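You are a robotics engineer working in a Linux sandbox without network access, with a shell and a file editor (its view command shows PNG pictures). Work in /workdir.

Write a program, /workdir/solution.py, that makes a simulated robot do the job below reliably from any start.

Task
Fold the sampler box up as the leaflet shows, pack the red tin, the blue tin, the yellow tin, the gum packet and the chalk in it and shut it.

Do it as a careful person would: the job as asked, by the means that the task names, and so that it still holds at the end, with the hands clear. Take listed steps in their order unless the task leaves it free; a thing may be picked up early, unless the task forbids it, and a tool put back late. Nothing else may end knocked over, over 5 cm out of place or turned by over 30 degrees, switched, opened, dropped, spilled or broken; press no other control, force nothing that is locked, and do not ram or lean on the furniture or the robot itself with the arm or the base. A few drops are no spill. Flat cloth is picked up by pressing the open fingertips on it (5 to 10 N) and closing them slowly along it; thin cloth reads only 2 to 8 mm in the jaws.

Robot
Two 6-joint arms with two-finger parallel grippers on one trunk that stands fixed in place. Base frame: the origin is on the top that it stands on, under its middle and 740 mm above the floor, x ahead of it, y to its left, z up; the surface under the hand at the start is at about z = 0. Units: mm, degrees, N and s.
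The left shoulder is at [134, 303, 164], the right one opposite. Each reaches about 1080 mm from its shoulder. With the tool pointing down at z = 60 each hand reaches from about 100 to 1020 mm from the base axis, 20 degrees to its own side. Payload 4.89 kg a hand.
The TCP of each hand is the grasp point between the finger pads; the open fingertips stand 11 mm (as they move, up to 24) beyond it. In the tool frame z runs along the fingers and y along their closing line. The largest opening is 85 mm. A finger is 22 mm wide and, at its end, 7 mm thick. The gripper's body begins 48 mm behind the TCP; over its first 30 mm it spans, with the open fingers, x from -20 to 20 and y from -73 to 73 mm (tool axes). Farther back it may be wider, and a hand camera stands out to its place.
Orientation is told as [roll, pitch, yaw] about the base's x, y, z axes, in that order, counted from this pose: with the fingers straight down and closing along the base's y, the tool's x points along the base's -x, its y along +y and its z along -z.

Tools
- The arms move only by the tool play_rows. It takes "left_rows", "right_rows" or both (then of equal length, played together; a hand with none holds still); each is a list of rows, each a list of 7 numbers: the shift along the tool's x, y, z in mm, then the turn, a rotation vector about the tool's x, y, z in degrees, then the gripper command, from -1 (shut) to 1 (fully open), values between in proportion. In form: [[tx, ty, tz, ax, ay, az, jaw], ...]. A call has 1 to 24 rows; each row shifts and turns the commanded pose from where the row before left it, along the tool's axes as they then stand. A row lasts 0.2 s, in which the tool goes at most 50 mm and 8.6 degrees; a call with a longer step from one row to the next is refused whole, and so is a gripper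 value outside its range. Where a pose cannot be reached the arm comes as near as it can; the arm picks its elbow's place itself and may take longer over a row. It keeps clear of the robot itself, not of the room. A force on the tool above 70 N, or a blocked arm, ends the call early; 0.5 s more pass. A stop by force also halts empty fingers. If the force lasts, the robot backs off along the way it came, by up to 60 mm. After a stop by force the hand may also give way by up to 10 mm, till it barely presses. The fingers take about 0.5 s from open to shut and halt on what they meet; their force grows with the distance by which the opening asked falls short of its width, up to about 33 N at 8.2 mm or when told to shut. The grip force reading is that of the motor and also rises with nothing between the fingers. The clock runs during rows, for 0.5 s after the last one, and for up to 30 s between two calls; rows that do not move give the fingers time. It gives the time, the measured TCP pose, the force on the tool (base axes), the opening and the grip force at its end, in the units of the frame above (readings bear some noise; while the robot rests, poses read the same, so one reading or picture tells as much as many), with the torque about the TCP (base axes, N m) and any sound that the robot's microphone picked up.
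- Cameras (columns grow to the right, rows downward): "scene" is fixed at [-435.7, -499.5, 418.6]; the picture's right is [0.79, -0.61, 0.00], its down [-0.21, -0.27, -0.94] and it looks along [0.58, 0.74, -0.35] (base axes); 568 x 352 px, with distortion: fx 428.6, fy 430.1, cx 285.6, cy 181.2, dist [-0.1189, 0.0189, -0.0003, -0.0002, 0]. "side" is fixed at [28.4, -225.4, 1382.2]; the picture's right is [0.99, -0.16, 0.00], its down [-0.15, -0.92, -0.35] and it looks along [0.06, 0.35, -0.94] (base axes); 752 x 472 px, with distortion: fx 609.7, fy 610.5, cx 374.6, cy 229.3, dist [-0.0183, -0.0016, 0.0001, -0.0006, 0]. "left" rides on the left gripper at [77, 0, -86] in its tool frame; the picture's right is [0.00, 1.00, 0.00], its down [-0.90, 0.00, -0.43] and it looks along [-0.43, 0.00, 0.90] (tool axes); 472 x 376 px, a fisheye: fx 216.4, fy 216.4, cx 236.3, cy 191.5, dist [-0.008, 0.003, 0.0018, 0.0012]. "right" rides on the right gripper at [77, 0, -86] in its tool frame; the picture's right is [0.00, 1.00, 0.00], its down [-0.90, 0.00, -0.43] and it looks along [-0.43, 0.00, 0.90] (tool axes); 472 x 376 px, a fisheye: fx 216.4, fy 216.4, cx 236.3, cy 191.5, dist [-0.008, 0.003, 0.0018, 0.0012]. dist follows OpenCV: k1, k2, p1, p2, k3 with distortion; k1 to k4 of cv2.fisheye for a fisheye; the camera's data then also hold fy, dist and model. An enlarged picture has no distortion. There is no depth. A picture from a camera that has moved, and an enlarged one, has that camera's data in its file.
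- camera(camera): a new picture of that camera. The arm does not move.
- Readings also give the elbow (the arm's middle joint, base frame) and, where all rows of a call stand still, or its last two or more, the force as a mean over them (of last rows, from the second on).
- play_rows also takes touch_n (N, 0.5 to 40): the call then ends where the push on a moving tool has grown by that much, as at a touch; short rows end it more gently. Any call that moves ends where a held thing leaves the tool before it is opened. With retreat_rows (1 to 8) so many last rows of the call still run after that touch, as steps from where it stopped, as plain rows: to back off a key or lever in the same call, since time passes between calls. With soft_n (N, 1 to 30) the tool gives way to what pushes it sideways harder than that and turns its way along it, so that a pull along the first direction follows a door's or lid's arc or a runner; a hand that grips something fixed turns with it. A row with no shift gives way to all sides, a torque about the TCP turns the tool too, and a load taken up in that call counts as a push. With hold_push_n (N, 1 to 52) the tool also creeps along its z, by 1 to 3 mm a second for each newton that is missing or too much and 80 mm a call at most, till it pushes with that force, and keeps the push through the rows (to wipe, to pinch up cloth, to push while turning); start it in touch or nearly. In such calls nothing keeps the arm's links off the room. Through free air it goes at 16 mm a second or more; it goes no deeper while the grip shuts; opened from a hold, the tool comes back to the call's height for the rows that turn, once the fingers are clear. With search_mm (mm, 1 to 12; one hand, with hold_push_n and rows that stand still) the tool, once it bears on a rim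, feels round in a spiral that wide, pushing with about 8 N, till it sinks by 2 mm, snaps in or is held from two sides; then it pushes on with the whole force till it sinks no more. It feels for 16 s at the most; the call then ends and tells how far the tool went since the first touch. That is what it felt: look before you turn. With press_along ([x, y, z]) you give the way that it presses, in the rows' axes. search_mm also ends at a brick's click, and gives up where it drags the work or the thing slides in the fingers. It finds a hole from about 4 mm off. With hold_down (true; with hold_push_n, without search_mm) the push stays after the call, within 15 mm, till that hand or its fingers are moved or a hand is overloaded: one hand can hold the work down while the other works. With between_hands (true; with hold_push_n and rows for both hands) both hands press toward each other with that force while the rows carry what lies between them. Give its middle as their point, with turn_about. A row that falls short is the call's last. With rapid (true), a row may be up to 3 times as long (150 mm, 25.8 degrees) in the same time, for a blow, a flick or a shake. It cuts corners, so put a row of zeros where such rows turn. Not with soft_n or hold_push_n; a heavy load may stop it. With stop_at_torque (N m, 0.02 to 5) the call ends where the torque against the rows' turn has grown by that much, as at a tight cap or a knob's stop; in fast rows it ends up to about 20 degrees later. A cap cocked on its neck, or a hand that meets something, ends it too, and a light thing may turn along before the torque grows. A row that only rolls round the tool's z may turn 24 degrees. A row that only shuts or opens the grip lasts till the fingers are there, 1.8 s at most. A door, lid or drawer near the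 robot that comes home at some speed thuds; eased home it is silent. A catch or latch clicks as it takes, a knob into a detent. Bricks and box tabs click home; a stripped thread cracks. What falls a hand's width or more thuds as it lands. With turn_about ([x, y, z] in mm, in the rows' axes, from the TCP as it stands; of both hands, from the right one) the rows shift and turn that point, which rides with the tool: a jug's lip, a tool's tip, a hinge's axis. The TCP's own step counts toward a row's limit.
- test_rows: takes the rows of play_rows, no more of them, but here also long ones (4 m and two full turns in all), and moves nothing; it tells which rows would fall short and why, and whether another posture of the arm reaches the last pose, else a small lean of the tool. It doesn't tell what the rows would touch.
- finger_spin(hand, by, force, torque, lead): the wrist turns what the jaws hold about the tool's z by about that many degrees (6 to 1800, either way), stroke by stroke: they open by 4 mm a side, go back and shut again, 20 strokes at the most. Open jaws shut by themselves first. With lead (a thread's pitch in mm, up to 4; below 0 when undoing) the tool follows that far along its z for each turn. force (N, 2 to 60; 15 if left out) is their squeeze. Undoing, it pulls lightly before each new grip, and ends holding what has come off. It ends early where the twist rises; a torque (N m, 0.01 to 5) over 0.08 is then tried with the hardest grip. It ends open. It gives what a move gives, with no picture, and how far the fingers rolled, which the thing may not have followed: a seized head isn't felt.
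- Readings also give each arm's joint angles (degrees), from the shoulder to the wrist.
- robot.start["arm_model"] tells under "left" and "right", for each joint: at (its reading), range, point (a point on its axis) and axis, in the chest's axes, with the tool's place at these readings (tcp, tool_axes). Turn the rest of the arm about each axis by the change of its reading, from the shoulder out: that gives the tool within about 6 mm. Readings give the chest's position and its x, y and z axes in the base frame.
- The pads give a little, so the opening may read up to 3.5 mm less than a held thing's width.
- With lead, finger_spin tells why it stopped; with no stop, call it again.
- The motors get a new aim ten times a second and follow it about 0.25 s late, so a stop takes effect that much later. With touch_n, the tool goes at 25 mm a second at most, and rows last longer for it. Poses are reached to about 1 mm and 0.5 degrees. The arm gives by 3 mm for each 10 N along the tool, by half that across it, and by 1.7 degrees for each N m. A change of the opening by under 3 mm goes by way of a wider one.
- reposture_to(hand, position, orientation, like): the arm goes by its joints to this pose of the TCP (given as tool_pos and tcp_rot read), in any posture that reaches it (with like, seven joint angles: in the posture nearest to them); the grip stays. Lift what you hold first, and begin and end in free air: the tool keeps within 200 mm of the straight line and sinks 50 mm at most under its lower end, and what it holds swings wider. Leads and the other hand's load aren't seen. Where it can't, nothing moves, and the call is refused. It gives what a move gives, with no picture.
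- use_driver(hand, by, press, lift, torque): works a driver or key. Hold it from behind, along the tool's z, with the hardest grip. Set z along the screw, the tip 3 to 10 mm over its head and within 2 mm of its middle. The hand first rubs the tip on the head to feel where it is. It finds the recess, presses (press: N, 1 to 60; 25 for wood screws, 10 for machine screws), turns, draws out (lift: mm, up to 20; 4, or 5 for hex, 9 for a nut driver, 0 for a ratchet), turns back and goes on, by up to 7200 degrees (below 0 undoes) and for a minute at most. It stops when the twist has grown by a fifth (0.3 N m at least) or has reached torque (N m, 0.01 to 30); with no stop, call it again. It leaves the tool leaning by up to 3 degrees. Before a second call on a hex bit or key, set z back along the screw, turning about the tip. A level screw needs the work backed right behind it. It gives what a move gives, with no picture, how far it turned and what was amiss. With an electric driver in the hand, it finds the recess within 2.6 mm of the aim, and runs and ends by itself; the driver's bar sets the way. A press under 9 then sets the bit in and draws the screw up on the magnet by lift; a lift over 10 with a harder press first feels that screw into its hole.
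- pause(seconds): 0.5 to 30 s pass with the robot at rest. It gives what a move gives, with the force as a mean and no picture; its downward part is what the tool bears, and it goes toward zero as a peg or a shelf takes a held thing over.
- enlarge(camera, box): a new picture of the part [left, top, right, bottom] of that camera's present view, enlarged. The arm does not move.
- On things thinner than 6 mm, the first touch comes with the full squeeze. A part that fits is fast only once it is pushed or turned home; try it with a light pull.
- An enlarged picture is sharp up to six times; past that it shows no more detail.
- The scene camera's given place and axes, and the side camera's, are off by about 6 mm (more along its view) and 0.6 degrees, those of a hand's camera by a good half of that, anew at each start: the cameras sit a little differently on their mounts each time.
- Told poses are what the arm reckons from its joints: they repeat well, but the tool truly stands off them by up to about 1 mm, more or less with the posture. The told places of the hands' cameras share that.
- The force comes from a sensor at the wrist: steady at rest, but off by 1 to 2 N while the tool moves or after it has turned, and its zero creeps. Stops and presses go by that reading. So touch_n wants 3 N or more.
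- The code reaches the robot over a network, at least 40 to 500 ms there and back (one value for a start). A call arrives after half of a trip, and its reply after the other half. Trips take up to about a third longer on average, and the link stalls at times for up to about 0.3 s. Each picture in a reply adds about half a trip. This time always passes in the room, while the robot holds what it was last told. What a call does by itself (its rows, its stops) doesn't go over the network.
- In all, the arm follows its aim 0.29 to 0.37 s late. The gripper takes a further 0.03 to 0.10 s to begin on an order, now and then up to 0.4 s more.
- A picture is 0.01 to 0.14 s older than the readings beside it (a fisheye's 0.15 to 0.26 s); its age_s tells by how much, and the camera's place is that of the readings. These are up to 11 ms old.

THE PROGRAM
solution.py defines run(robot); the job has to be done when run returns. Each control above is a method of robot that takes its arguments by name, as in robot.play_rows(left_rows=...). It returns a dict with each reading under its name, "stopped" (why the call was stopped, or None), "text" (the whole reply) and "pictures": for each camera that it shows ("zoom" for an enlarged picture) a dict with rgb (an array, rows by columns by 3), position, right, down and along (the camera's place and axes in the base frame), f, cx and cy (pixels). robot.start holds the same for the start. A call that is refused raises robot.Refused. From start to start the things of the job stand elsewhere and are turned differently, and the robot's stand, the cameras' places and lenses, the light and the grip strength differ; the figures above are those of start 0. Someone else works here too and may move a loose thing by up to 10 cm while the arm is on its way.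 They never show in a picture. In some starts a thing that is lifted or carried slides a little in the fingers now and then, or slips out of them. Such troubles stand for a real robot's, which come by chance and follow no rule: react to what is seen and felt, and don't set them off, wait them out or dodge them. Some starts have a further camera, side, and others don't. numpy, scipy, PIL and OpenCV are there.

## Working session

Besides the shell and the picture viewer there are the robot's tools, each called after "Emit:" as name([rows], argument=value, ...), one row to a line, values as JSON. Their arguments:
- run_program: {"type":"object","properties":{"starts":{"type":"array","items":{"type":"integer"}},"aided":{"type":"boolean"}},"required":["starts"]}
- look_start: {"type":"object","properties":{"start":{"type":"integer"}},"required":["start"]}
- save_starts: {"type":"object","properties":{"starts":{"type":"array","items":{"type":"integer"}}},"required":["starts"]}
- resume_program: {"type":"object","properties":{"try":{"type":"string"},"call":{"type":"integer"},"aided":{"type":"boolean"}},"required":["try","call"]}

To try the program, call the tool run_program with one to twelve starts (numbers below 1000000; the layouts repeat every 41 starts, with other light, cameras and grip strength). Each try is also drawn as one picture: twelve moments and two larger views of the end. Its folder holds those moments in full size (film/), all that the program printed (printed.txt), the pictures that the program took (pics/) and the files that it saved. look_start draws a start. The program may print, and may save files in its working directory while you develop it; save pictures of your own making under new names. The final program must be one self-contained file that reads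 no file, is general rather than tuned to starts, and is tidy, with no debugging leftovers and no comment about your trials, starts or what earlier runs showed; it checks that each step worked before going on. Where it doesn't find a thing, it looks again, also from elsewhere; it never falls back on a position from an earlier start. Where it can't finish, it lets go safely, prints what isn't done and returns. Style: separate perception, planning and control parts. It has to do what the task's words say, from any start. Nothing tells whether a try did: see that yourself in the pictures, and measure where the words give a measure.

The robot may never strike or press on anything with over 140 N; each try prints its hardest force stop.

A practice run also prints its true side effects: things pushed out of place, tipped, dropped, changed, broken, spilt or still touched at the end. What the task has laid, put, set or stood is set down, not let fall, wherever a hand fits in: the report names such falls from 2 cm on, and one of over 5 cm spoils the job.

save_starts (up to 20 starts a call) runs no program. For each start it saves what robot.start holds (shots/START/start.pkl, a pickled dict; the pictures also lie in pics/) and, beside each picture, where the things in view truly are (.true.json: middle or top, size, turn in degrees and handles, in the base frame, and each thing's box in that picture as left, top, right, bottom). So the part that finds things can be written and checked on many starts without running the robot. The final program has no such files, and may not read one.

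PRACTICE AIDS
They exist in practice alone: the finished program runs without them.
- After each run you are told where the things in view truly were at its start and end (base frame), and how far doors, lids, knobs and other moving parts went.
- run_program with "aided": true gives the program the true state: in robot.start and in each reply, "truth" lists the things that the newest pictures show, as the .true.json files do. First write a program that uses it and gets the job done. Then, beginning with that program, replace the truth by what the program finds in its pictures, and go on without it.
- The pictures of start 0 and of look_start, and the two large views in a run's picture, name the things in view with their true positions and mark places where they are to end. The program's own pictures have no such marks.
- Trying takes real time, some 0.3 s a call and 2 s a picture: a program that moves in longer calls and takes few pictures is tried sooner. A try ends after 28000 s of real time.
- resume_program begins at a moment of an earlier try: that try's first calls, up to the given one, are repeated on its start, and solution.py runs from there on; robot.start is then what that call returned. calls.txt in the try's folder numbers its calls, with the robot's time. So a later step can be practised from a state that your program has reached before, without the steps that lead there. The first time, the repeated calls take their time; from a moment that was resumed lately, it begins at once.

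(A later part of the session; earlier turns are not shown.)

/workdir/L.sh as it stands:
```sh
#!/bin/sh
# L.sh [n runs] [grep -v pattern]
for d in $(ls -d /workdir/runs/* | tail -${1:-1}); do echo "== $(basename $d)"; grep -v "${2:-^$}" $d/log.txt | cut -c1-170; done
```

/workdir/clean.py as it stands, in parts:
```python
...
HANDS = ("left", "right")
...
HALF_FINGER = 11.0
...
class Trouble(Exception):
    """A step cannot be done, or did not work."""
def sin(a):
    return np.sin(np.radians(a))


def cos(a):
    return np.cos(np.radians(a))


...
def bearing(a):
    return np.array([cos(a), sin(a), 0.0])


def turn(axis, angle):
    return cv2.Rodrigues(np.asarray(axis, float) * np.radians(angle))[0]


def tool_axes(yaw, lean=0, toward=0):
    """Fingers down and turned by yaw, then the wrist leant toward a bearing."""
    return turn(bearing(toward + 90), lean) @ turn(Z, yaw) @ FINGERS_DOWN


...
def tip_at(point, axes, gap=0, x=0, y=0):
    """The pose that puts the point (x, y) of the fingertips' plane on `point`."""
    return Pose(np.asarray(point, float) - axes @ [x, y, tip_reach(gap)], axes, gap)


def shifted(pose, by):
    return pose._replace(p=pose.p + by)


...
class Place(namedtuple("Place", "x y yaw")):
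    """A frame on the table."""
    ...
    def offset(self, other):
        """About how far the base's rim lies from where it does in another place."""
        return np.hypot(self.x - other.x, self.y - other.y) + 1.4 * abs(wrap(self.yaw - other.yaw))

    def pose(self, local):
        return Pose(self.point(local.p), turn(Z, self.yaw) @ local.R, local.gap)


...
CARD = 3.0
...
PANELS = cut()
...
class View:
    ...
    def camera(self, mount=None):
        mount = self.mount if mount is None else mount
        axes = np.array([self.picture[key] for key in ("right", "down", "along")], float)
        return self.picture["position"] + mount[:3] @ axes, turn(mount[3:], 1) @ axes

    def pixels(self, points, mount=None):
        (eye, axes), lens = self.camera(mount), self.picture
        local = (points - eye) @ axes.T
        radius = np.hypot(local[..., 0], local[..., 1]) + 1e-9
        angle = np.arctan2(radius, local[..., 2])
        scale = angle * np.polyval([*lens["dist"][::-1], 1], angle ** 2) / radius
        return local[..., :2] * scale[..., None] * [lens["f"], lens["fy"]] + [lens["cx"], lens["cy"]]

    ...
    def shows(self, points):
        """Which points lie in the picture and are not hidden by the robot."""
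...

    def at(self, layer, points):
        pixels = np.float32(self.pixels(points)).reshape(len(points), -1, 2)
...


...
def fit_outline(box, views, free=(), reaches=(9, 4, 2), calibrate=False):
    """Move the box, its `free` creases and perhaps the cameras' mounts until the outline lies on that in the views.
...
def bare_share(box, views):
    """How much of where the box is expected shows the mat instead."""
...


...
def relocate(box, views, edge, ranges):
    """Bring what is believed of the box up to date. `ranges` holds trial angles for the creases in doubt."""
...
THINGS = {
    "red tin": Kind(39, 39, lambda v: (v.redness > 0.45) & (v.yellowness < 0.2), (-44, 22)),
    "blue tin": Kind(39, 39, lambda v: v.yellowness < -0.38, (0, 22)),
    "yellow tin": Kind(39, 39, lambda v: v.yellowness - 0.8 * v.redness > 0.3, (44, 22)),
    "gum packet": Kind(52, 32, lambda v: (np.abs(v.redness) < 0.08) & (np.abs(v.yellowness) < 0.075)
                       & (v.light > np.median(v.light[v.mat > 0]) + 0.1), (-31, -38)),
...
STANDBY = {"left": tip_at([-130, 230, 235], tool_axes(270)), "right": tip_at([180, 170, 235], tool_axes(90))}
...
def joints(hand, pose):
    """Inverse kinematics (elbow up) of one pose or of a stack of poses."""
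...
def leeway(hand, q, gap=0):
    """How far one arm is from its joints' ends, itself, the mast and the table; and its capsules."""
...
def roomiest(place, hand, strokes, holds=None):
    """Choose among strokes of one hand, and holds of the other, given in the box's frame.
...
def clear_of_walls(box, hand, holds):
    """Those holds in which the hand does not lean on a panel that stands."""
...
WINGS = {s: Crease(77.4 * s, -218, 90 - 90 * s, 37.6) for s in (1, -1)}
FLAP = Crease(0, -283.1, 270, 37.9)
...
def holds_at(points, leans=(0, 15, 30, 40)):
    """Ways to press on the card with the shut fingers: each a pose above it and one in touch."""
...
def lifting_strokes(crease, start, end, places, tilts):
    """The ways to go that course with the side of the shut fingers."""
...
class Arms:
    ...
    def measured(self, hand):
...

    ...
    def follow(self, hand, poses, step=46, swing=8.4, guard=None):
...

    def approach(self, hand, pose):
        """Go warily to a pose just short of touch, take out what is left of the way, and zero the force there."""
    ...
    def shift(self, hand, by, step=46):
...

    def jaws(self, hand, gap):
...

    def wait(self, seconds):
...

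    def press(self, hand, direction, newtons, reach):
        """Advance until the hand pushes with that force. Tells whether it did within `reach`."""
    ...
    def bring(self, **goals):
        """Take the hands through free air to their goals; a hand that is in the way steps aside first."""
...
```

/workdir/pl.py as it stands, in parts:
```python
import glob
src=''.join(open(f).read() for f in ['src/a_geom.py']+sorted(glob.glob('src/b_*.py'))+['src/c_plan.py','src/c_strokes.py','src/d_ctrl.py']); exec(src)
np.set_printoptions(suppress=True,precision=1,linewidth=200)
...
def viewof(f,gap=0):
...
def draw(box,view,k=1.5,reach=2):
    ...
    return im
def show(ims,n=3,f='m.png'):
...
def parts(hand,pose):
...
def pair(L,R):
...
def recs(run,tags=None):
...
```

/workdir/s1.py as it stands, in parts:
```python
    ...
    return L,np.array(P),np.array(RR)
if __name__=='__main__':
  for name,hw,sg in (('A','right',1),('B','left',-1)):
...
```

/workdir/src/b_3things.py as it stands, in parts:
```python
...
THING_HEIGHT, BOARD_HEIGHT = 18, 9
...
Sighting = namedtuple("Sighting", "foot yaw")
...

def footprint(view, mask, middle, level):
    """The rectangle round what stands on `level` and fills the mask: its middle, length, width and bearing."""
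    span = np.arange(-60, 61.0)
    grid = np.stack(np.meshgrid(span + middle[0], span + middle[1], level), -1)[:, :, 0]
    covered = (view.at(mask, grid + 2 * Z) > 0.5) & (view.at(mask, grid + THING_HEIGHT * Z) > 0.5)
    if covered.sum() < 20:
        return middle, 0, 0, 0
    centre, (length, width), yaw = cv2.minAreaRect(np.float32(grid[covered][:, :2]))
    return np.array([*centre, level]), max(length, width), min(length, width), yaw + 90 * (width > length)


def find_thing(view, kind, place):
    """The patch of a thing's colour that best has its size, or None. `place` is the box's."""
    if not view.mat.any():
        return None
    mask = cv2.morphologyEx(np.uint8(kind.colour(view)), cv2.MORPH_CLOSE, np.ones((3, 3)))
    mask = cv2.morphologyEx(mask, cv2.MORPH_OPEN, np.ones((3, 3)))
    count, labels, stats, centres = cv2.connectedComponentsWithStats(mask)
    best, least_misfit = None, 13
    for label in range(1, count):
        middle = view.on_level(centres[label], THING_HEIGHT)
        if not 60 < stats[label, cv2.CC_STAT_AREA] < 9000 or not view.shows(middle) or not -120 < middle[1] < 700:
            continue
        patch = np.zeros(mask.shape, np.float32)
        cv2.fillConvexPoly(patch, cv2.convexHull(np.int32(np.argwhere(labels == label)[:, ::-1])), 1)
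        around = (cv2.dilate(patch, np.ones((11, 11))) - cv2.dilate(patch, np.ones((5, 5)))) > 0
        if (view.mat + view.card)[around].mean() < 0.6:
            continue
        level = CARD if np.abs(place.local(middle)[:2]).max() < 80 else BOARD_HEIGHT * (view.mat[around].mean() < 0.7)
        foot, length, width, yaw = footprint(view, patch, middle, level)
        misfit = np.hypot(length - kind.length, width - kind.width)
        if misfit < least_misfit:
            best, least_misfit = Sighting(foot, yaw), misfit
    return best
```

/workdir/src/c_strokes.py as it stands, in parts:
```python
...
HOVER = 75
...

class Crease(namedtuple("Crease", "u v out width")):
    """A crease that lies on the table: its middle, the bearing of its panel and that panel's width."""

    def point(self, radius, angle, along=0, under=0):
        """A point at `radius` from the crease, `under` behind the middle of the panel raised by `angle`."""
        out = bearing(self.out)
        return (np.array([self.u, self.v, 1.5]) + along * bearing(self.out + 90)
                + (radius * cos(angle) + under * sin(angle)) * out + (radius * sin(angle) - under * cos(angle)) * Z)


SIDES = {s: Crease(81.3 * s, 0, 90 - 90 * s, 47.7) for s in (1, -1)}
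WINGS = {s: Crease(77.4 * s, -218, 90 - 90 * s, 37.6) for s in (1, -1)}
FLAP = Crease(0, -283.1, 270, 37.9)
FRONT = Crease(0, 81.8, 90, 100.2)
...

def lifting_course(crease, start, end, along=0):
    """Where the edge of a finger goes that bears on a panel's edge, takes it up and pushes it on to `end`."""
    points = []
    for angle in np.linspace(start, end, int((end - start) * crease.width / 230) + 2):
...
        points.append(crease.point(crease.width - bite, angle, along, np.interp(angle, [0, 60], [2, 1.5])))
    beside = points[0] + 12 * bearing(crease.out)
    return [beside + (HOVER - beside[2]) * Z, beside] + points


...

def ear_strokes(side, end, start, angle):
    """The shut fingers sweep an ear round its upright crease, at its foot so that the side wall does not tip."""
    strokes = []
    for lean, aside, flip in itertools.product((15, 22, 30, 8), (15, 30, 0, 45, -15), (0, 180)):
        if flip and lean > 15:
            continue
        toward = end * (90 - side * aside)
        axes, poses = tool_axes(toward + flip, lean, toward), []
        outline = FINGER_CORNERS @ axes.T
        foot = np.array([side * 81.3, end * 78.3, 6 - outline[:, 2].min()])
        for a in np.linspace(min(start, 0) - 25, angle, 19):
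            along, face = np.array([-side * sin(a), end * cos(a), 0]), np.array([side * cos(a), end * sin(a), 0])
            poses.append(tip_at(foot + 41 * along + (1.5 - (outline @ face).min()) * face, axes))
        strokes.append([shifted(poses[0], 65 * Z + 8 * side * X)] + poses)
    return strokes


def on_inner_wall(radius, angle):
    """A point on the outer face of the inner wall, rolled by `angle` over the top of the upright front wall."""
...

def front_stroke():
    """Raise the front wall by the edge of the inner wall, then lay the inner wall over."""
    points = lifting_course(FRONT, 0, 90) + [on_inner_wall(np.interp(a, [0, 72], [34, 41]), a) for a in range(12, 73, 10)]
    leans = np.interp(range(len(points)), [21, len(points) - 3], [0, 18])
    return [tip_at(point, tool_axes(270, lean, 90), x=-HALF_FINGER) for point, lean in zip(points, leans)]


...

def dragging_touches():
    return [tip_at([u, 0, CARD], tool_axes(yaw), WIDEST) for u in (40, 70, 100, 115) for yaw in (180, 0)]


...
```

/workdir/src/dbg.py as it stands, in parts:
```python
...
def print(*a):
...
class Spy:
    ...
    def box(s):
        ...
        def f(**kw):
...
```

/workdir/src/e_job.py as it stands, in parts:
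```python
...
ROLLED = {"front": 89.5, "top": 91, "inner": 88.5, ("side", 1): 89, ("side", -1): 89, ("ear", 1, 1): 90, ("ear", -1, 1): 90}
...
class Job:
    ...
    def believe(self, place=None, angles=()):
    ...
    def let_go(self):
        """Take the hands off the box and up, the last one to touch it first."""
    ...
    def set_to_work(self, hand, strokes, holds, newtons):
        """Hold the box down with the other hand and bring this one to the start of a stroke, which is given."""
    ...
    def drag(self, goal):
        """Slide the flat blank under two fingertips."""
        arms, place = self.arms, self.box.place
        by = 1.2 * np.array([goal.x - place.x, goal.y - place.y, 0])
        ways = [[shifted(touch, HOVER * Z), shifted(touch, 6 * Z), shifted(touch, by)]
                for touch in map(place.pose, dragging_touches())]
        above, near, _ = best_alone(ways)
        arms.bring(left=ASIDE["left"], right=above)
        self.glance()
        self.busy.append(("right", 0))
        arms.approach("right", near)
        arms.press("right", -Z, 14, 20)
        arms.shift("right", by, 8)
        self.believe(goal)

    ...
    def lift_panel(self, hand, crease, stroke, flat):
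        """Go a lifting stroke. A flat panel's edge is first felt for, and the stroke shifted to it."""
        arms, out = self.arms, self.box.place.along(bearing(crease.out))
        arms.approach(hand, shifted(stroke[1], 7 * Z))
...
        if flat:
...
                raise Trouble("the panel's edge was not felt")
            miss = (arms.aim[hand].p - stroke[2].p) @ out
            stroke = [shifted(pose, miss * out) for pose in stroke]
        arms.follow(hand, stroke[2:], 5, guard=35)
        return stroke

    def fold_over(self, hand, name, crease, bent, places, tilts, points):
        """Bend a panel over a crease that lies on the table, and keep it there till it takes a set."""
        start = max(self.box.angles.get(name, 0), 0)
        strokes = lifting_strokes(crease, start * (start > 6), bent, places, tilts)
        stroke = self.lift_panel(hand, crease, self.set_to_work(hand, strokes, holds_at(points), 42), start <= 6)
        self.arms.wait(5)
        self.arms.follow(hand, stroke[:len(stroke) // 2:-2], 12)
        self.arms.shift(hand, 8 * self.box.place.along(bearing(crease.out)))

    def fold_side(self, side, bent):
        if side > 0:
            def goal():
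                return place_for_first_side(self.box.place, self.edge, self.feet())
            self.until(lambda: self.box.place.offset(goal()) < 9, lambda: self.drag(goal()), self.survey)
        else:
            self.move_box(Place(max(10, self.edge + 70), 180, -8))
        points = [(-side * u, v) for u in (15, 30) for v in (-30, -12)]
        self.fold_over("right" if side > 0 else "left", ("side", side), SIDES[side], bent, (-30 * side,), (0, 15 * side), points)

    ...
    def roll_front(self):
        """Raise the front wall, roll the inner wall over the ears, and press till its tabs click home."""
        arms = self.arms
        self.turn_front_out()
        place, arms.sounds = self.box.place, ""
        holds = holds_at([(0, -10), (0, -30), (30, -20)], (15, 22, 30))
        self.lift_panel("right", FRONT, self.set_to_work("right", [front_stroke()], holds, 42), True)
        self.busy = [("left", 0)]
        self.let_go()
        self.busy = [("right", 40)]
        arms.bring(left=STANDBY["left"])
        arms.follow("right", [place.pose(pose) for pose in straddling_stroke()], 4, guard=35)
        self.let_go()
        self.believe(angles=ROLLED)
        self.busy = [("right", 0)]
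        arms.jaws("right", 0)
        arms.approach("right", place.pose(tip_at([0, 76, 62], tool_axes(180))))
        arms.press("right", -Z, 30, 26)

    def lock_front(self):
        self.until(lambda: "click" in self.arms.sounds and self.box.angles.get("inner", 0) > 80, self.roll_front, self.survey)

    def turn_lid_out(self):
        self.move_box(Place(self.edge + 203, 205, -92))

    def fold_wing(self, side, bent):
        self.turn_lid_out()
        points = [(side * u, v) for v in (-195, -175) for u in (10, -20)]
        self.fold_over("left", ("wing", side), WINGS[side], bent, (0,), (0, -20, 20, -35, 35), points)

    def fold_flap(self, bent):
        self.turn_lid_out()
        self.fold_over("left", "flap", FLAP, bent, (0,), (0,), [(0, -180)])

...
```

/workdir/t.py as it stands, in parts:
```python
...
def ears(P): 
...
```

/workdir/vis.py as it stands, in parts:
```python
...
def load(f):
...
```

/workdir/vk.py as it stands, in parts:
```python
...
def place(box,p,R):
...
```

```bash
cd /workdir; ./L.sh
```

```text
== 039_start28
325   !! stopped in row 10 (right hand): the held thing left the tool; the commanded pose is now the measured one None [array([ 2. ,  0.3, -0.4])]
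326    89.0 92.9 64.0 tab [57.  6.] tilt 0 r tip [ 0.3 73.2 15.4] err [0. 0. 0.] F [-0.5  2.  -0.4] gap 24.4
328    88.8 96.2 62.5 tab [58.4  5.2] tilt 0 r tip [-0.  73.4  9.1] err [-0.   0.5  0. ] F [-0.4  2.3  0.6] gap 25.2
330    88.7 92.0 68.8 tab [60.1  5. ] tilt 0 r tip [-0.3 74.5 10. ] err [-0.2 -0.3 -0.1] F [-0.1  1.1 -1. ] gap 23.7
332    88.7 80.0 87.1 tab [65.3  4.6] tilt 1 r tip [-0.4 77.2 11.4] err [-0.4  0.4  0.3] F [-0.3  0.7 -0.4] gap 18.7
334    89.9 71.4 108.8 tab [76.4  3.9] tilt 0 r tip [-0.2 78.8 11.2] err [-0.3 -0.  -0.5] F [-0.4  1.2 -0.8] gap 9.1
336    89.9 71.4 108.8 tab [76.4  3.9] tilt 0 r tip [-0.2 78.8 11.2] err [-0.3 -0.  -0.5] F [-0.5  1.8 -1.3] gap 9.1
338    89.9 71.5 108.6 tab [76.3  3.9] tilt 0 r tip [-0.5 78.9 10.8] err [-0.5  0.1  3.1] F [2.4 1.2 5.9] gap 9.1
340    89.9 72.1 108.1 tab [76.4  3.8] tilt 0 r tip [-0.5 78.9 10.7] err [-0.5  0.1  6. ] F [ 4.6  0.4 13.8] gap 9.1
342    89.9 74.0 106.2 tab [76.3  3.6] tilt 0 r tip [-0.6 78.9 10.4] err [-0.7  0.   8.7] F [ 6.3  0.7 20.6] gap 9.1
344    90.0 77.7 102.7 tab [76.4  3.3] tilt 0 r tip [-1.2 79.   8.5] err [-1.2  0.2  9.8] F [ 5.5  0.3 21.8] gap 9.1
345   !! None click, click [array([ 0.3, -1.7, 23.1])]
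346    90.0 79.9 100.6 tab [76.4  3. ] tilt 0 r tip [-1.5 78.8  6.4] err [-1.4 -0.   9.7] F [ 1.7  0.5 23.1] gap 9.1
348    90.0 79.9 100.6 tab [76.4  3. ] tilt 0 r tip [-1.5 78.8  6.3] err [-1.4 -0.   6.5] F [-0.5  0.5 16. ] gap 9.1
350    90.0 79.9 100.6 tab [76.4  3. ] tilt 0 r tip [-1.5 78.8  6.3] err [-1.4 -0.   5.4] F [-2.   0.6 11.4] gap 9.1
352    89.5 79.6 99.7 tab [75.4  3.1] tilt 0 r tip [-0.2 79.2  5. ] err [-0.1  0.4  0. ] F [-0.2  1.4 -1.3] gap 10.4
354    89.5 79.6 99.4 tab [75.2  3.1] tilt 0 r tip [-0.2 79.2  5.2] err [-0.1  0.4 -0.8] F [-0.4  1.3 -0.8] gap 20.0
354 PRINT The box is folded, packed and shut.
354 END t=573 real 59
```

```bash
cd /workdir && python3 - <<'E'
exec(open('/workdir/pl.py').read())
for P in (Place(10,188,-96),Place(50,188,-96),Place(10,175,-96),Place(50,175,-96)):
  for up in (0,25,45):
    o=[]
    for ul in (-20,-40,-60):
        pin=tip_at([up,78.8,10],tool_axes(180),9)
        H=[[shifted(p,49*Z) for p in h] for h in holds_at([(ul,76)])]
        r,i,j=roomiest(P,'right',[[pin]],H); z=H[j][1].R[:,2]; o.append((round(r),round(np.degrees(np.arccos(-z[2]))),round(np.degrees(np.arctan2(-z[1],-z[0])))))
    print(np.array(P),up,leeway('right',joints('right',P.pose(pin)),40)[0].round(),o)
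E
```

```text
[ 10 188 -96] 0 56.0 [(-36, 40, 120), (-19, 40, 100), (-17, 40, -80)]
[ 10 188 -96] 25 42.0 [(-14, 40, 100), (-14, 40, 100), (-7, 0, -180)]
[ 10 188 -96] 45 30.0 [(2, 40, 100), (5, 0, -180), (2, 40, 80)]
[ 50 188 -96] 0 85.0 [(-36, 40, 120), (-18, 40, 120), (-1, 40, 100)]
[ 50 188 -96] 25 66.0 [(-12, 40, 120), (2, 40, 100), (0, 40, 100)]
[ 50 188 -96] 45 53.0 [(4, 40, 120), (13, 40, 100), (6, 0, -180)]
[ 10 175 -96] 0 49.0 [(-36, 40, 120), (-19, 40, 100), (-15, 40, -80)]
[ 10 175 -96] 25 36.0 [(-14, 40, 120), (1, 40, 100), (-5, 0, -180)]
[ 10 175 -96] 45 22.0 [(2, 40, 100), (5, 0, -180), (5, 0, -180)]
[ 50 175 -96] 0 76.0 [(-35, 40, 140), (-17, 40, 120), (-1, 40, 100)]
[ 50 175 -96] 25 58.0 [(-12, 40, 120), (2, 40, 100), (11, 40, 100)]
[ 50 175 -96] 45 46.0 [(8, 40, 120), (13, 40, 100), (11, 0, -180)]
```

```bash
cd /workdir && python3 - <<'E'
exec(open('/workdir/pl.py').read())
R={r['n']:r for r in recs((38,2),['survey'])}
def desc(P,p): z=P.pose(p).R[:,2]; return (p.p+p.R[:,2]*23).round(),round(np.degrees(np.arccos(-z[2]))),round(np.degrees(np.arctan2(-z[1],-z[0])))
for n,cr,st,end,tl,pts in((404,WINGS[1],0,105,(0,-20,20,-35,35),[(u,v) for v in(-195,-175) for u in(10,-20)]),(442,WINGS[-1],0,105,(0,-20,20,-35,35),[(-u,v) for v in(-195,-175) for u in(10,-20)]),(493,WINGS[-1],43,105,(0,-20,20,-35,35),[(-u,v) for v in(-195,-175) for u in(10,-20)]),(526,FLAP,0,171,(0,),[(0,-180)]),(559,FLAP,37,171,(0,),[(0,-180)])):
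    b=R[n]['true']; P=b.place; S=lifting_strokes(cr,st,end,(0,),tl); H=clear_of_walls(b,'right',holds_at(pts)); r,i,j=roomiest(P,'left',S,H)
    print(n,round(r),i,len(S[i]),desc(P,H[j][1]),[pair(P.pose(S[i][k]),P.pose(H[j][1])) for k in (2,min(18,len(S[i])-1),-1)]); print('    ',parts('left',P.pose(S[i][min(20,len(S[i])-1)])))
G=[r for r in recs((38,2),['glance']) if 404<r['n']<560]
print([g['n'] for g in G])
show([draw(r['prior'],r['V']()[k],1) for k in(0,1) for r in (G[0],G[1],G[-1])],3)
E
grep '!!' runs/038_start2/log.txt | sed 's/.*None//'; sed -n 455,466p runs/038_start2/calls.txt | tr '\n' ' ';  sed -n 540,552p runs/038_start2/calls.txt | tr '\n' ' '
```

```text
404 35 5 21 (array([   9., -183.,   10.]), 40, -12) [(38, 'w1', 'w2'), (50, 'kn', 'cam'), (46, 'kn', 'cam')]
     {'q': array([113.,   2., 137., 132., 109.,  22.]), 'self': (126, 'up', 'w2'), 'fore': (115, 'fore', 'cam'), 'mast': (91, 'kn', 1), 'table': 106}
442 35 6 21 (array([  -8., -204.,    9.]), 30, 7) [(50, 'kn', 'kn'), (38, 'f1', 'kn'), (36, 'f1', 'kn')]
     {'q': array([137.,  -5., 144., 113., 114.,  50.]), 'self': (94, 'sh', 'cam'), 'fore': (107, 'fore', 'kn'), 'mast': (201, 'w1', 2), 'table': 92}
493 35 2 14 (array([ -12., -184.,    9.]), 30, -12) [(58, 'w3', 'cam'), (36, 'kn', 'cam'), (36, 'kn', 'cam')]
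     {'q': array([127., -17., 151., 122., 106.,  37.]), 'self': (53, 'up', 'w2'), 'fore': (122, 'fore', 'kn'), 'mast': (226, 'w1', 2), 'table': 106}
526 34 0 32 (array([  -1., -188.,   10.]), 40, -12) [(52, 'w1', 'cam'), (60, 'w3', 'cam'), (34, 'w3', 'cam')]
     {'q': array([114., -10., 148., 138.,  90., 113.]), 'self': (69, 'up', 'w2'), 'fore': (179, 'fore', 'cam'), 'mast': (149, 'kn', 1), 'table': 111}
559 34 0 26 (array([  -1., -188.,   10.]), 40, -11) [(65, 'w1', 'w3'), (45, 'w3', 'cam'), (34, 'w3', 'cam')]
     {'q': array([111., -11., 150., 139.,  90., 110.]), 'self': (54, 'up', 'w2'), 'fore': (177, 'fore', 'kn'), 'mast': (140, 'kn', 1), 'table': 103}
[409, 447, 478, 498, 531]
 click, click [array([-1.2, -2.7, 10.6])]
 [array([ 0.3, -0.8,  0.5])]
 [array([-1. , -0.5, -1. ])]
455 804.2 s play_rows 456 805.3 s play_rows 457 806.3 s play_rows 458 807.4 s play_rows 459 808.6 s pause 460 810.3 s play_rows 461 811.5 s play_rows 462 812.5 s play_rows 463 813.6 s play_rows 464 818.3 s play_rows 465 819.9 s play_rows 466 821.2 s play_rows 540 939.2 s play_rows 541 942.8 s play_rows 542 943.8 s play_rows 543 944.9 s play_rows 544 945.9 s play_rows 545 947.1 s pause 546 948.8 s play_rows 547 950.0 s play_rows 548 951.1 s play_rows 549 952.1 s play_rows 550 956.2 s play_rows 551 957.9 s play_rows 552 959.1 s play_rows 
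```

View /workdir/m.png

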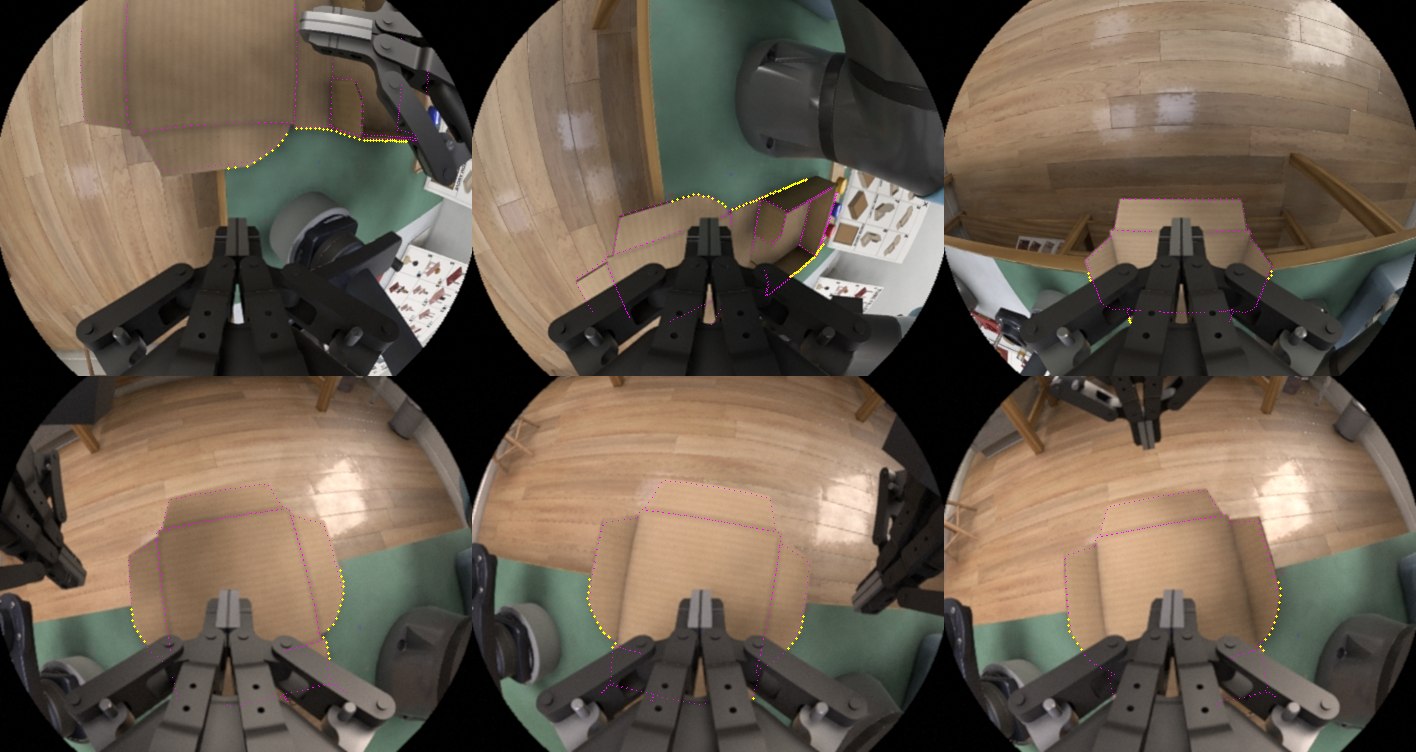

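```bash
cd /workdir
python3 - <<'E'
p='src/c_strokes.py'; s=open(p).read()
s=s.replace('''class Crease(namedtuple("Crease", "u v out width")):
    """A crease that lies on the table: its middle, the bearing of its panel and that panel's width."""''','''class Crease(namedtuple("Crease", "u v out width juts", defaults=[False])):
    """A level crease: where it is worked, its panel's bearing and width, and whether that juts over the table's edge."""''')
s=s.replace("def point(self, radius, angle, along=0, under=0):","def point(self, radius, angle, under=0):").replace('''        out = bearing(self.out)
        return (np.array([self.u, self.v, 1.5]) + along * bearing(self.out + 90)
                + (radius * cos(angle) + under * sin(angle)) * out + (radius * sin(angle) - under * cos(angle)) * Z)''','''        return (np.array([self.u, self.v, CARD / 2]) + (radius * cos(angle) + under * sin(angle)) * bearing(self.out)
                + (radius * sin(angle) - under * cos(angle)) * Z)''')
s=s.replace("Crease(81.3 * s, 0,","Crease(81.3 * s, -30,").replace("-218, 90 - 90 * s, 37.6)","-236, 90 - 90 * s, 37.6, True)").replace("270, 37.9)","270, 37.9, True)")
i=s.index("def lifting_course"); j=s.index("def ear_strokes")
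s=s[:i]+'''def lifting_course(crease, start, end):
    """Where the edge of a finger goes that bears on a panel's edge, takes it up and pushes it on to `end`."""
    points, drop = [], 6 if crease.juts else min(start / 3, 6)
    for angle in np.linspace(start, end, int((end - start) * crease.width / 230) + 2):
        bite = np.interp(angle, [0, 20, 55, 80], [5.5, 8.5, 9, 11])
        points.append(crease.point(crease.width - bite, angle, 1.5) - np.interp(angle, [30, 80], [drop + 0.5, 0]) * Z)
    beside = points[0] + 14 * bearing(crease.out)
    return [beside + (max(HOVER, beside[2] + 30) - beside[2]) * Z, beside] + points


def lifting_strokes(crease, start, end, tilts):
    """The ways to go that course with the side of the shut fingers."""
    strokes = []
    for tilt, flip in itertools.product(tilts, (180, 0)):
        axes = turn(bearing(crease.out), tilt) @ tool_axes(crease.out + flip)
        strokes.append([tip_at(point + 6 * abs(sin(tilt)) * (not crease.juts) * Z, axes, x=cos(flip) * HALF_FINGER)
                        for point in lifting_course(crease, start, end)])
    return strokes


'''+s[j:]
i=s.index("def front_stroke"); j=s.index("def dragging_touches")
s=s[:i]+'''def front_stroke(start):
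    """Raise the front wall by the edge of the inner wall, then lay the inner wall over."""
    points = lifting_course(FRONT, start, 90) + [on_inner_wall(np.interp(a, [0, 72], [34, 41]), a) for a in range(12, 73, 10)]
    leans = np.interp(range(-len(points), 0), [-29, -3], [0, 18])
    return [tip_at(point, tool_axes(270, lean, 90), x=-HALF_FINGER) for point, lean in zip(points, leans)]


def straddling_stroke():
    """From the end of the front stroke: turn the jaws across the wall, go down over it and pinch it flat."""
    top = on_inner_wall(41, 85)[2]
    course = ((48, top, 0), (68, top, 42), (67, 47, 40), (66, 42, 37), (68, 34, 32), (71, 24, 26),
              (73, 16, 23), (75, 13, 20), (77, 12, 14), (78.8, 12, 0), (78.8, 12, 0))
    return [tip_at([0, 52, top], tool_axes(270))] + [tip_at([0, v, z], tool_axes(180), gap) for v, z, gap in course]


'''+s[j:]
open(p,'w').write(s)
p='src/e_job.py'; s=open(p).read()
s=s.replace('''        arms.follow(hand, [stroke[1], shifted(stroke[2], 7 * out)], 4)
        if flat:
            if not arms.press(hand, -out, 15, 13):
                raise Trouble("the panel's edge was not felt")
            miss = (arms.aim[hand].p - stroke[2].p) @ out
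            stroke = [shifted(pose, miss * out) for pose in stroke]
        arms.follow(hand, stroke[2:], 5, guard=35)
''','''        arms.follow(hand, [stroke[1]], 4)
        if flat:
            if not crease.juts:
                arms.press(hand, -Z, 2, 2)
            arms.shift(hand, -7 * out, 4)
            if not arms.press(hand, -out, 15, 13):
                raise Trouble("the panel's edge was not felt")
            stroke = [shifted(pose, arms.aim[hand].p - stroke[2].p) for pose in stroke]
        arms.follow(hand, stroke[2:], 5, guard=35)
''')
s=s.replace("bent, places, tilts, points):","bent, tilts, points):").replace("bent, places, tilts)","bent, tilts)").replace("bent, (-30 * side,), (0, 15","bent, (0, 15").replace("bent, (0,), (0, -20","bent, (0, -20").replace("bent, (0,), (0,), [(0, -180)])","bent, (0,), [(0, -173)])")
s=s.replace("for v in (-195, -175)","for v in (-188, -175)").replace("205, -92))","205, -92), 7)").replace("by = 1.2 *","by = 1.35 *").replace("offset(goal()) < 9","offset(goal()) < 12")
i=s.index('        self.lift_panel("right", FRONT'); j=s.index("    def lock_front")
s=s[:i]+'''        start = self.box.angles.get("front", 0)
        self.lift_panel("right", FRONT, self.set_to_work("right", [front_stroke(start * (start > 3))], holds, 42), start <= 3)
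        self.busy = [("left", 0)]
        self.let_go()
        self.busy = [("right", 40)]
        arms.bring(left=STANDBY["left"])
        arms.follow("right", [place.pose(pose) for pose in straddling_stroke()], 4, guard=35)
        arms.shift("right", -18 * Z, 1.5)
        arms.wait(2)
        self.let_go()
        self.believe(angles=ROLLED)
        self.busy = [("right", 40)]
        arms.jaws("right", 0)
        if arms.measured("right").gap > 2:
            arms.follow("right", [place.pose(straddling_stroke()[-1])], guard=6)
            raise Trouble("the inner wall has not caught")
        arms.approach("right", place.pose(tip_at([0, 76, 62], tool_axes(180))))
        self.busy = [("right", 0)]
        arms.press("right", -Z, 30, 26)

'''+s[j:]
open(p,'w').write(s)
E
cat > ev.py <<'E'
exec(open('/workdir/pl.py').read())
import sys
def sh(k): return k if isinstance(k,str) else k[0][0]+''.join('+-'[i<0] for i in k[1:])
def one(a):
    run,n=a; r=[r for r in recs(run,['survey']) if r['n']==n][0]; t=time.time()
    try: b=relocate(r['prior'],r['V'](),r['edge'],r['ranges'])
    except Trouble as e: return f'{run} {n} {e}',9
    T=r['true']; e=np.array(b.place)-T.place; bad={sh(k):(round(b.angles.get(k,0)),round(T.angles.get(k,0))) for k in PANELS if abs(b.angles.get(k,0)-T.angles.get(k,0))>4}
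    return f"{run} {n} {e} {bad} {time.time()-t:.0f}s".replace("'",''),max(np.abs(e).max(),3*bool(bad))
if __name__=='__main__':
    from multiprocessing import Pool
    A=[(run,r['n']) for a in sys.argv[1:] for run in [tuple(map(int,a.split('/')))] for r in recs(run,['survey'])]
    O=Pool(2).map(one,A,1); print(len(O),'surveys; median',np.median([o[1] for o in O]))
    for o in O:
        if o[1]>2: print(o[0])
E
export OMP_NUM_THREADS=1 OPENBLAS_NUM_THREADS=1; time python3 ev.py 37/1 38/2 38/7 38/28
```

```text
58 surveys; median 0.7959980720610176
(37, 1) 219 [-0.1  0.  -0.2] {e+-: (0, -78)} 2s
(37, 1) 309 [-0.1  0.4 -0.1] {e+-: (0, -77)} 2s
(37, 1) 340 [-0.4  0.3 -0.3] {e+-: (0, -77)} 3s
(37, 1) 369 [-0.2  0.5 -0.4] {e+-: (0, -77)} 2s
(37, 1) 400 [-0.3  0.3 -0.3] {e+-: (4, -77)} 3s
(38, 2) 337 [ 1.  -1.   0.2] {e+-: (80, 84)} 2s
(38, 2) 384 [ 0.1 -1.8 -0. ] {s+: (90, 80), s-: (87, 80)} 1s
(38, 2) 559 [ 0.  -0.6  0.1] {flap: (32, 37)} 3s
(38, 2) 621 [-16.7  -0.6   1. ] {back: (49, 0)} 4s
(38, 7) 370 the box is not to be seen
(38, 7) 380 [1.2 0.6 0.5] {front: (89, 53), top: (70, 50), inner: (104, 61), e-+: (90, 85)} 1s
(38, 28) 345 [-0.7 -0.5  0.2] {top: (91, 70), inner: (88, 108), s+: (89, 78), s-: (88, 80)} 1s
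(38, 28) 376 [-0.2  0.8  0.4] {front: (89, 53), top: (70, 49), inner: (108, 62), s+: (82, 88), e++: (90, 84), s-: (84, 88), e-+: (90, 85)} 1s
real	0m54.654s
user	1m46.073s
sys	0m0.781s
```

```bash
cd /workdir && export OMP_NUM_THREADS=1 OPENBLAS_NUM_THREADS=1; python3 - <<'E'
exec(open('/workdir/pl.py').read())
rs=np.random.RandomState(0)
for run in((38,2),(38,7)):
  for r in recs(run,['glance']):
    if run[1]==7 and r['n']>330: break
    V=r['V'](); b=r['prior']; f,n=fit_outline(b,V,reaches=(9,4)); o=[]
    for d in(8,15,30,80):
        e=d*bearing(rs.rand()*360); c=b._replace(place=Place(b.place.x+e[0],b.place.y+e[1],b.place.yaw)); g,m=fit_outline(c,V,reaches=(9,4)); o.append(f'{bare_share(c,V):.2f}/{g.place.offset(c.place):.0f}/{m}')
    print(r['n'],f'{bare_share(b,V):.2f} {f.place.offset(b.place):.1f} {n} |',*o)
E
```

```text
42 0.00 0.9 253 | 0.05/9/251 0.05/15/250 0.14/30/231 0.20/21/10
65 0.00 1.6 258 | 0.04/10/255 0.07/16/259 0.13/29/130 0.43/11/23
88 0.00 1.6 246 | 0.05/8/248 0.12/16/249 0.13/26/195 0.07/5/0
111 0.00 2.7 186 | 0.00/8/187 0.17/14/187 0.29/7/7 0.54/12/12
148 0.00 1.1 220 | 0.09/8/220 0.11/14/221 0.11/8/140 0.37/15/15
168 0.00 1.6 88 | 0.09/8/88 0.05/15/83 0.02/6/5 0.16/5/5
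203 0.00 0.3 168 | 0.05/8/167 0.03/15/166 0.23/16/119 0.47/8/4
224 0.00 2.5 145 | 0.00/9/142 0.04/17/146 0.15/8/20 0.31/20/18
252 0.00 3.2 127 | 0.00/8/126 0.01/13/124 0.14/10/56 0.10/6/4
280 0.00 0.8 105 | 0.01/8/106 0.02/15/106 0.06/11/79 0.11/1/1
311 0.00 1.5 88 | 0.02/9/84 0.04/15/80 0.06/27/31 0.19/11/15
342 0.00 2.5 135 | 0.02/7/134 0.03/14/129 0.24/6/21 0.54/3/2
389 0.04 1.8 75 | 0.06/4/101 0.07/12/98 0.09/28/73 0.07/20/12
409 0.00 4.3 50 | 0.00/7/51 0.06/16/49 0.09/0/0 0.22/0/0
447 0.00 1.7 81 | 0.00/7/78 0.10/16/78 0.02/15/51 0.25/1/0
478 0.00 0.7 176 | 0.06/9/176 0.22/16/177 0.20/2/5 0.28/22/13
498 0.00 1.1 73 | 0.06/9/71 0.05/15/69 0.05/29/47 0.23/4/0
531 0.00 1.7 23 | 0.03/8/18 0.09/14/19 0.07/3/9 0.03/4/4
564 0.00 1.3 26 | 0.00/9/28 0.02/13/21 0.08/0/1 0.10/8/4
597 0.00 0.8 147 | 0.04/8/149 0.08/16/151 0.11/10/23 0.29/15/10
626 0.31 2.5 48 | 0.31/15/92 0.16/8/85 0.33/25/14 0.35/13/18
46 0.00 2.2 288 | 0.04/9/288 0.06/17/288 0.20/31/253 0.24/5/20
70 0.00 2.6 157 | 0.00/10/158 0.15/14/155 0.05/30/106 0.00/5/4
92 0.00 2.7 188 | 0.09/10/188 0.02/13/187 0.08/11/88 0.42/10/5
129 0.00 1.2 133 | 0.02/9/132 0.24/15/131 0.20/28/93 0.47/6/5
146 0.00 1.1 78 | 0.00/8/78 0.02/14/71 0.00/7/51 0.09/7/7
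184 0.00 1.8 132 | 0.01/6/131 0.01/16/132 0.03/26/96 0.01/8/0
202 0.00 1.7 168 | 0.06/10/168 0.12/15/169 0.04/14/72 0.50/10/5
233 0.00 3.0 143 | 0.02/7/142 0.10/17/142 0.16/16/19 0.25/4/8
264 0.00 1.3 143 | 0.05/9/143 0.01/14/137 0.12/23/73 0.05/20/12
294 0.00 1.4 143 | 0.07/8/142 0.03/14/145 0.13/5/86 0.15/9/4
325 0.01 3.6 100 | 0.06/9/103 0.10/17/100 0.12/5/31 0.13/10/7
```

```bash
cd /workdir && export OMP_NUM_THREADS=1 OPENBLAS_NUM_THREADS=1; python3 - <<'E'
exec(open('/workdir/pl.py').read())
ims=[]
for run in((35,1),(38,2),(38,7),(38,28)):
  R=list(recs(run,['thing']))
  print(run,[(r['name'][:3],r['item'] and r['found'] and (r['found'][0]-r['item'][0]).round(1).tolist()) for r in R])
  v=R[0]['V']()[0]; c=v.pixels(np.array([r['item'][0] for r in R if r['item']])).mean(0).astype(int); sl=np.s_[0:250,c[0]-45:c[0]+45]
  m=np.zeros_like(v.rgb)
  for k,col in zip(THINGS,((255,0,0),(0,0,255),(255,255,0),(255,255,255),(0,120,0))): m[THINGS[k].colour(v)]=col
  ims+=[cv2.resize(np.uint8(x[sl]),None,fx=2,fy=2) for x in(v.rgb,m)]
show(ims,8)
E
```

```text
(35, 1) [('red', [-0.9, -0.2, 0.0]), ('blu', [-1.5, 0.1, 0.0]), ('yel', [-0.9, -0.7, 0.0]), ('gum', [-1.8, 4.0, 0.0]), ('cha', None)]
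(38, 2) [('red', [0.5, 0.6, 0.0]), ('blu', [-0.0, 0.7, 0.0]), ('yel', [0.4, 0.3, 0.0]), ('gum', [0.5, 4.7, 0.0]), ('cha', [-0.2, 1.4, 0.0])]
(38, 7) [('red', [0.3, 2.4, 0.0]), ('blu', [-0.1, -1.9, 0.0]), ('yel', [1.0, -1.4, 0.0]), ('gum', [-0.1, 1.2, 0.0]), ('cha', [0.6, -0.2, 0.0])]
(38, 28) [('red', [-4.6, -0.8, 0.0]), ('blu', [-1.9, -1.4, 0.0]), ('yel', [-0.3, -0.3, 0.0]), ('gum', [-0.8, 3.6, 0.0]), ('cha', [-1.3, 0.6, 0.0])]
```

View /workdir/m.png

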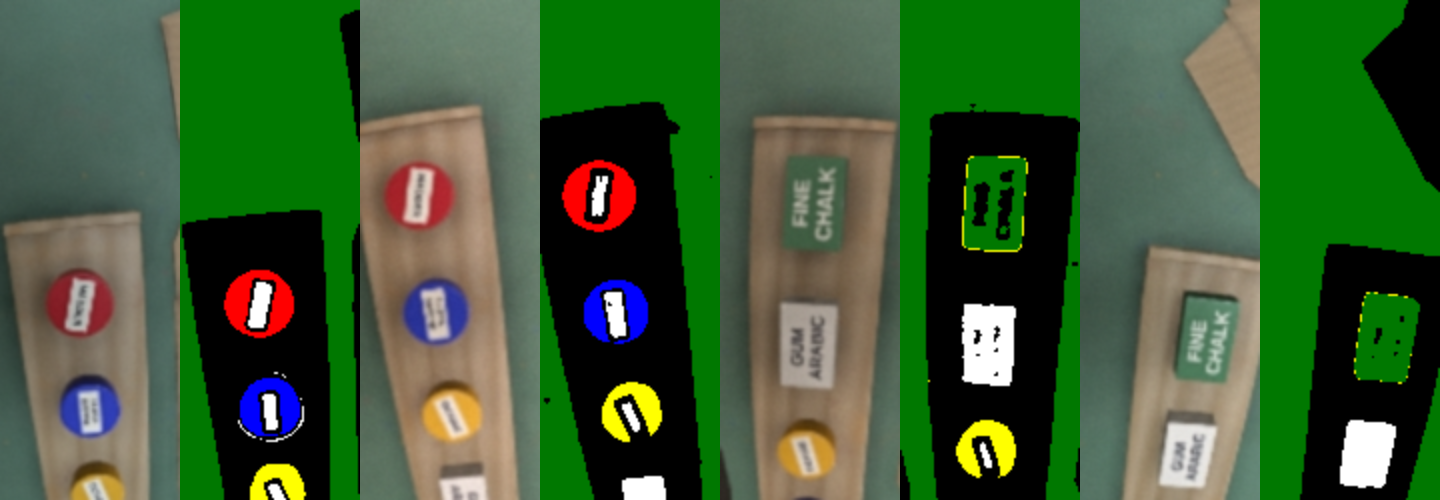

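```bash
cd /workdir && export OMP_NUM_THREADS=1 OPENBLAS_NUM_THREADS=1; python3 - <<'E'
p='src/b_3things.py'; s=open(p).read()
s=s.replace('''def footprint(view, mask, middle, level):
    """The rectangle round what stands on `level` and fills the mask: its middle, length, width and bearing."""''','''def footprint(view, mask, middle, level, lowest):
    """The middle, length, width and bearing of a thing that stands on `level` and fills the mask from `lowest` up."""''').replace("grid + 2 * Z","grid + lowest * Z")
s=s.replace('''        foot, length, width, yaw = footprint(view, patch, middle, level)
        misfit = np.hypot(length - kind.length, width - kind.width)
        if misfit < least_misfit:
            best, least_misfit = Sighting(foot, yaw), misfit
''','''        for lowest in (2, THING_HEIGHT):
            foot, length, width, yaw = footprint(view, patch, middle, level, lowest)
            misfit = np.hypot(length - kind.length, width - kind.width)
            if misfit < least_misfit:
                best, least_misfit = Sighting(foot, yaw), misfit
''')
open(p,'w').write(s)
E
cat > ev2.py <<'E'
exec(open('/workdir/pl.py').read())
import json
st=[]; miss=[]; N=0; err=[]
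for n in range(40):
  for h in HANDS:
    f=glob.glob(f'shots/{n}/pics/*{h}.png')[0]; v=viewof(f,85); T=json.load(open(f[:-4]+'.true.json'))['things']
    m=v.mat>0; fin=np.s_[345:370,200:270]
    for k,kind in THINGS.items():
        C=[t for t in T if t['name'] in k]; ring=np.array([15*bearing(a)+9*Z for a in range(0,360,20)])
        if 'tin' in k: C=[t for t in C if v.at(np.float32(kind.colour(v)),ring+t['centre']).mean()>.2]
        s=find_thing(v,kind,Place(0,200,0))
        if not C:
            if s: miss.append((n,h[0],k[:3],'FALSE',s.foot.round().tolist()))
            continue
        c=np.array(C[0]['centre']); d=c-v.camera()[0]
        if k=='gum packet' and v.shows(c): P=c+9*Z+ring*[.5,.5,0]; st.append([n,np.median(v.at(v.redness,P)),np.median(v.at(v.yellowness,P)),np.percentile(v.at(v.light,P),80)-np.median(v.light[m]),np.median(v.redness[m]),np.median(v.yellowness[m]),v.redness[fin].mean(),v.yellowness[fin].mean()])
        if s and np.hypot(*(s.foot-c)[:2])>15: miss.append((n,h[0],k[:3],'WRONG'))
        if np.hypot(*d[:2])>.8*-d[2] or not v.shows(c+2*ring).all(): continue
        N+=1
        if not s: miss.append((n,h[0],k[:3]))
print(N,miss); st=np.array(st); np.set_printoptions(precision=3); print(st.mean(0),st.std(0),st.min(0),st.max(0),sep='\n'); print(np.corrcoef(st[:,1:].T)[:2])
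E
python3 ev2.py
```

```text
149 [(0, 'l', 'red'), (0, 'l', 'blu'), (0, 'r', 'cha'), (1, 'r', 'red'), (2, 'l', 'yel', 'WRONG'), (2, 'r', 'red'), (2, 'r', 'cha', 'WRONG'), (3, 'r', 'red'), (3, 'r', 'blu'), (3, 'r', 'yel'), (4, 'l', 'yel', 'WRONG'), (4, 'r', 'yel', 'WRONG'), (5, 'r', 'yel'), (5, 'r', 'gum'), (6, 'l', 'red', 'WRONG'), (6, 'l', 'blu', 'WRONG'), (7, 'r', 'cha'), (8, 'r', 'red', 'WRONG'), (8, 'r', 'blu', 'WRONG'), (9, 'r', 'gum'), (9, 'r', 'cha'), (10, 'l', 'red'), (10, 'l', 'blu'), (10, 'l', 'yel'), (11, 'l', 'red'), (11, 'l', 'blu'), (12, 'l', 'yel', 'WRONG'), (12, 'l', 'gum', 'WRONG'), (12, 'r', 'red'), (12, 'r', 'blu'), (13, 'l', 'cha'), (13, 'r', 'red'), (13, 'r', 'blu'), (14, 'l', 'gum', 'WRONG'), (14, 'r', 'red'), (14, 'r', 'blu'), (14, 'r', 'yel', 'WRONG'), (15, 'l', 'yel', 'FALSE', [203.0, 405.0, 9.0]), (15, 'r', 'cha'), (16, 'l', 'blu', 'WRONG'), (16, 'r', 'blu', 'WRONG'), (18, 'r', 'yel', 'WRONG'), (20, 'r', 'red', 'WRONG'), (21, 'l', 'cha', 'WRONG'), (21, 'r', 'red'), (21, 'r', 'blu'), (22, 'r', 'gum'), (22, 'r', 'cha'), (23, 'l', 'red'), (23, 'l', 'blu'), (23, 'r', 'cha'), (24, 'r', 'red'), (25, 'r', 'red', 'WRONG'), (26, 'r', 'gum'), (26, 'r', 'cha'), (27, 'l', 'yel', 'WRONG'), (27, 'r', 'cha'), (29, 'r', 'cha'), (31, 'r', 'cha'), (32, 'r', 'yel'), (33, 'r', 'red'), (33, 'r', 'blu'), (34, 'l', 'red'), (34, 'l', 'blu'), (34, 'l', 'yel', 'WRONG'), (35, 'r', 'red'), (35, 'r', 'blu'), (35, 'r', 'yel'), (38, 'l', 'yel'), (38, 'l', 'cha'), (38, 'r', 'red')]
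[18.966 -0.004 -0.006  0.695 -0.261  0.124 -0.021  0.006]
[11.324  0.036  0.029  0.157  0.035  0.032  0.045  0.038]
[ 0.    -0.081 -0.059  0.336 -0.341  0.061 -0.11  -0.09 ]
[39.     0.152  0.131  1.072 -0.124  0.278  0.151  0.144]
[[ 1.     0.723  0.04   0.971  0.668  0.947  0.69 ]
 [ 0.723  1.    -0.007  0.62   0.917  0.624  0.754]]
```

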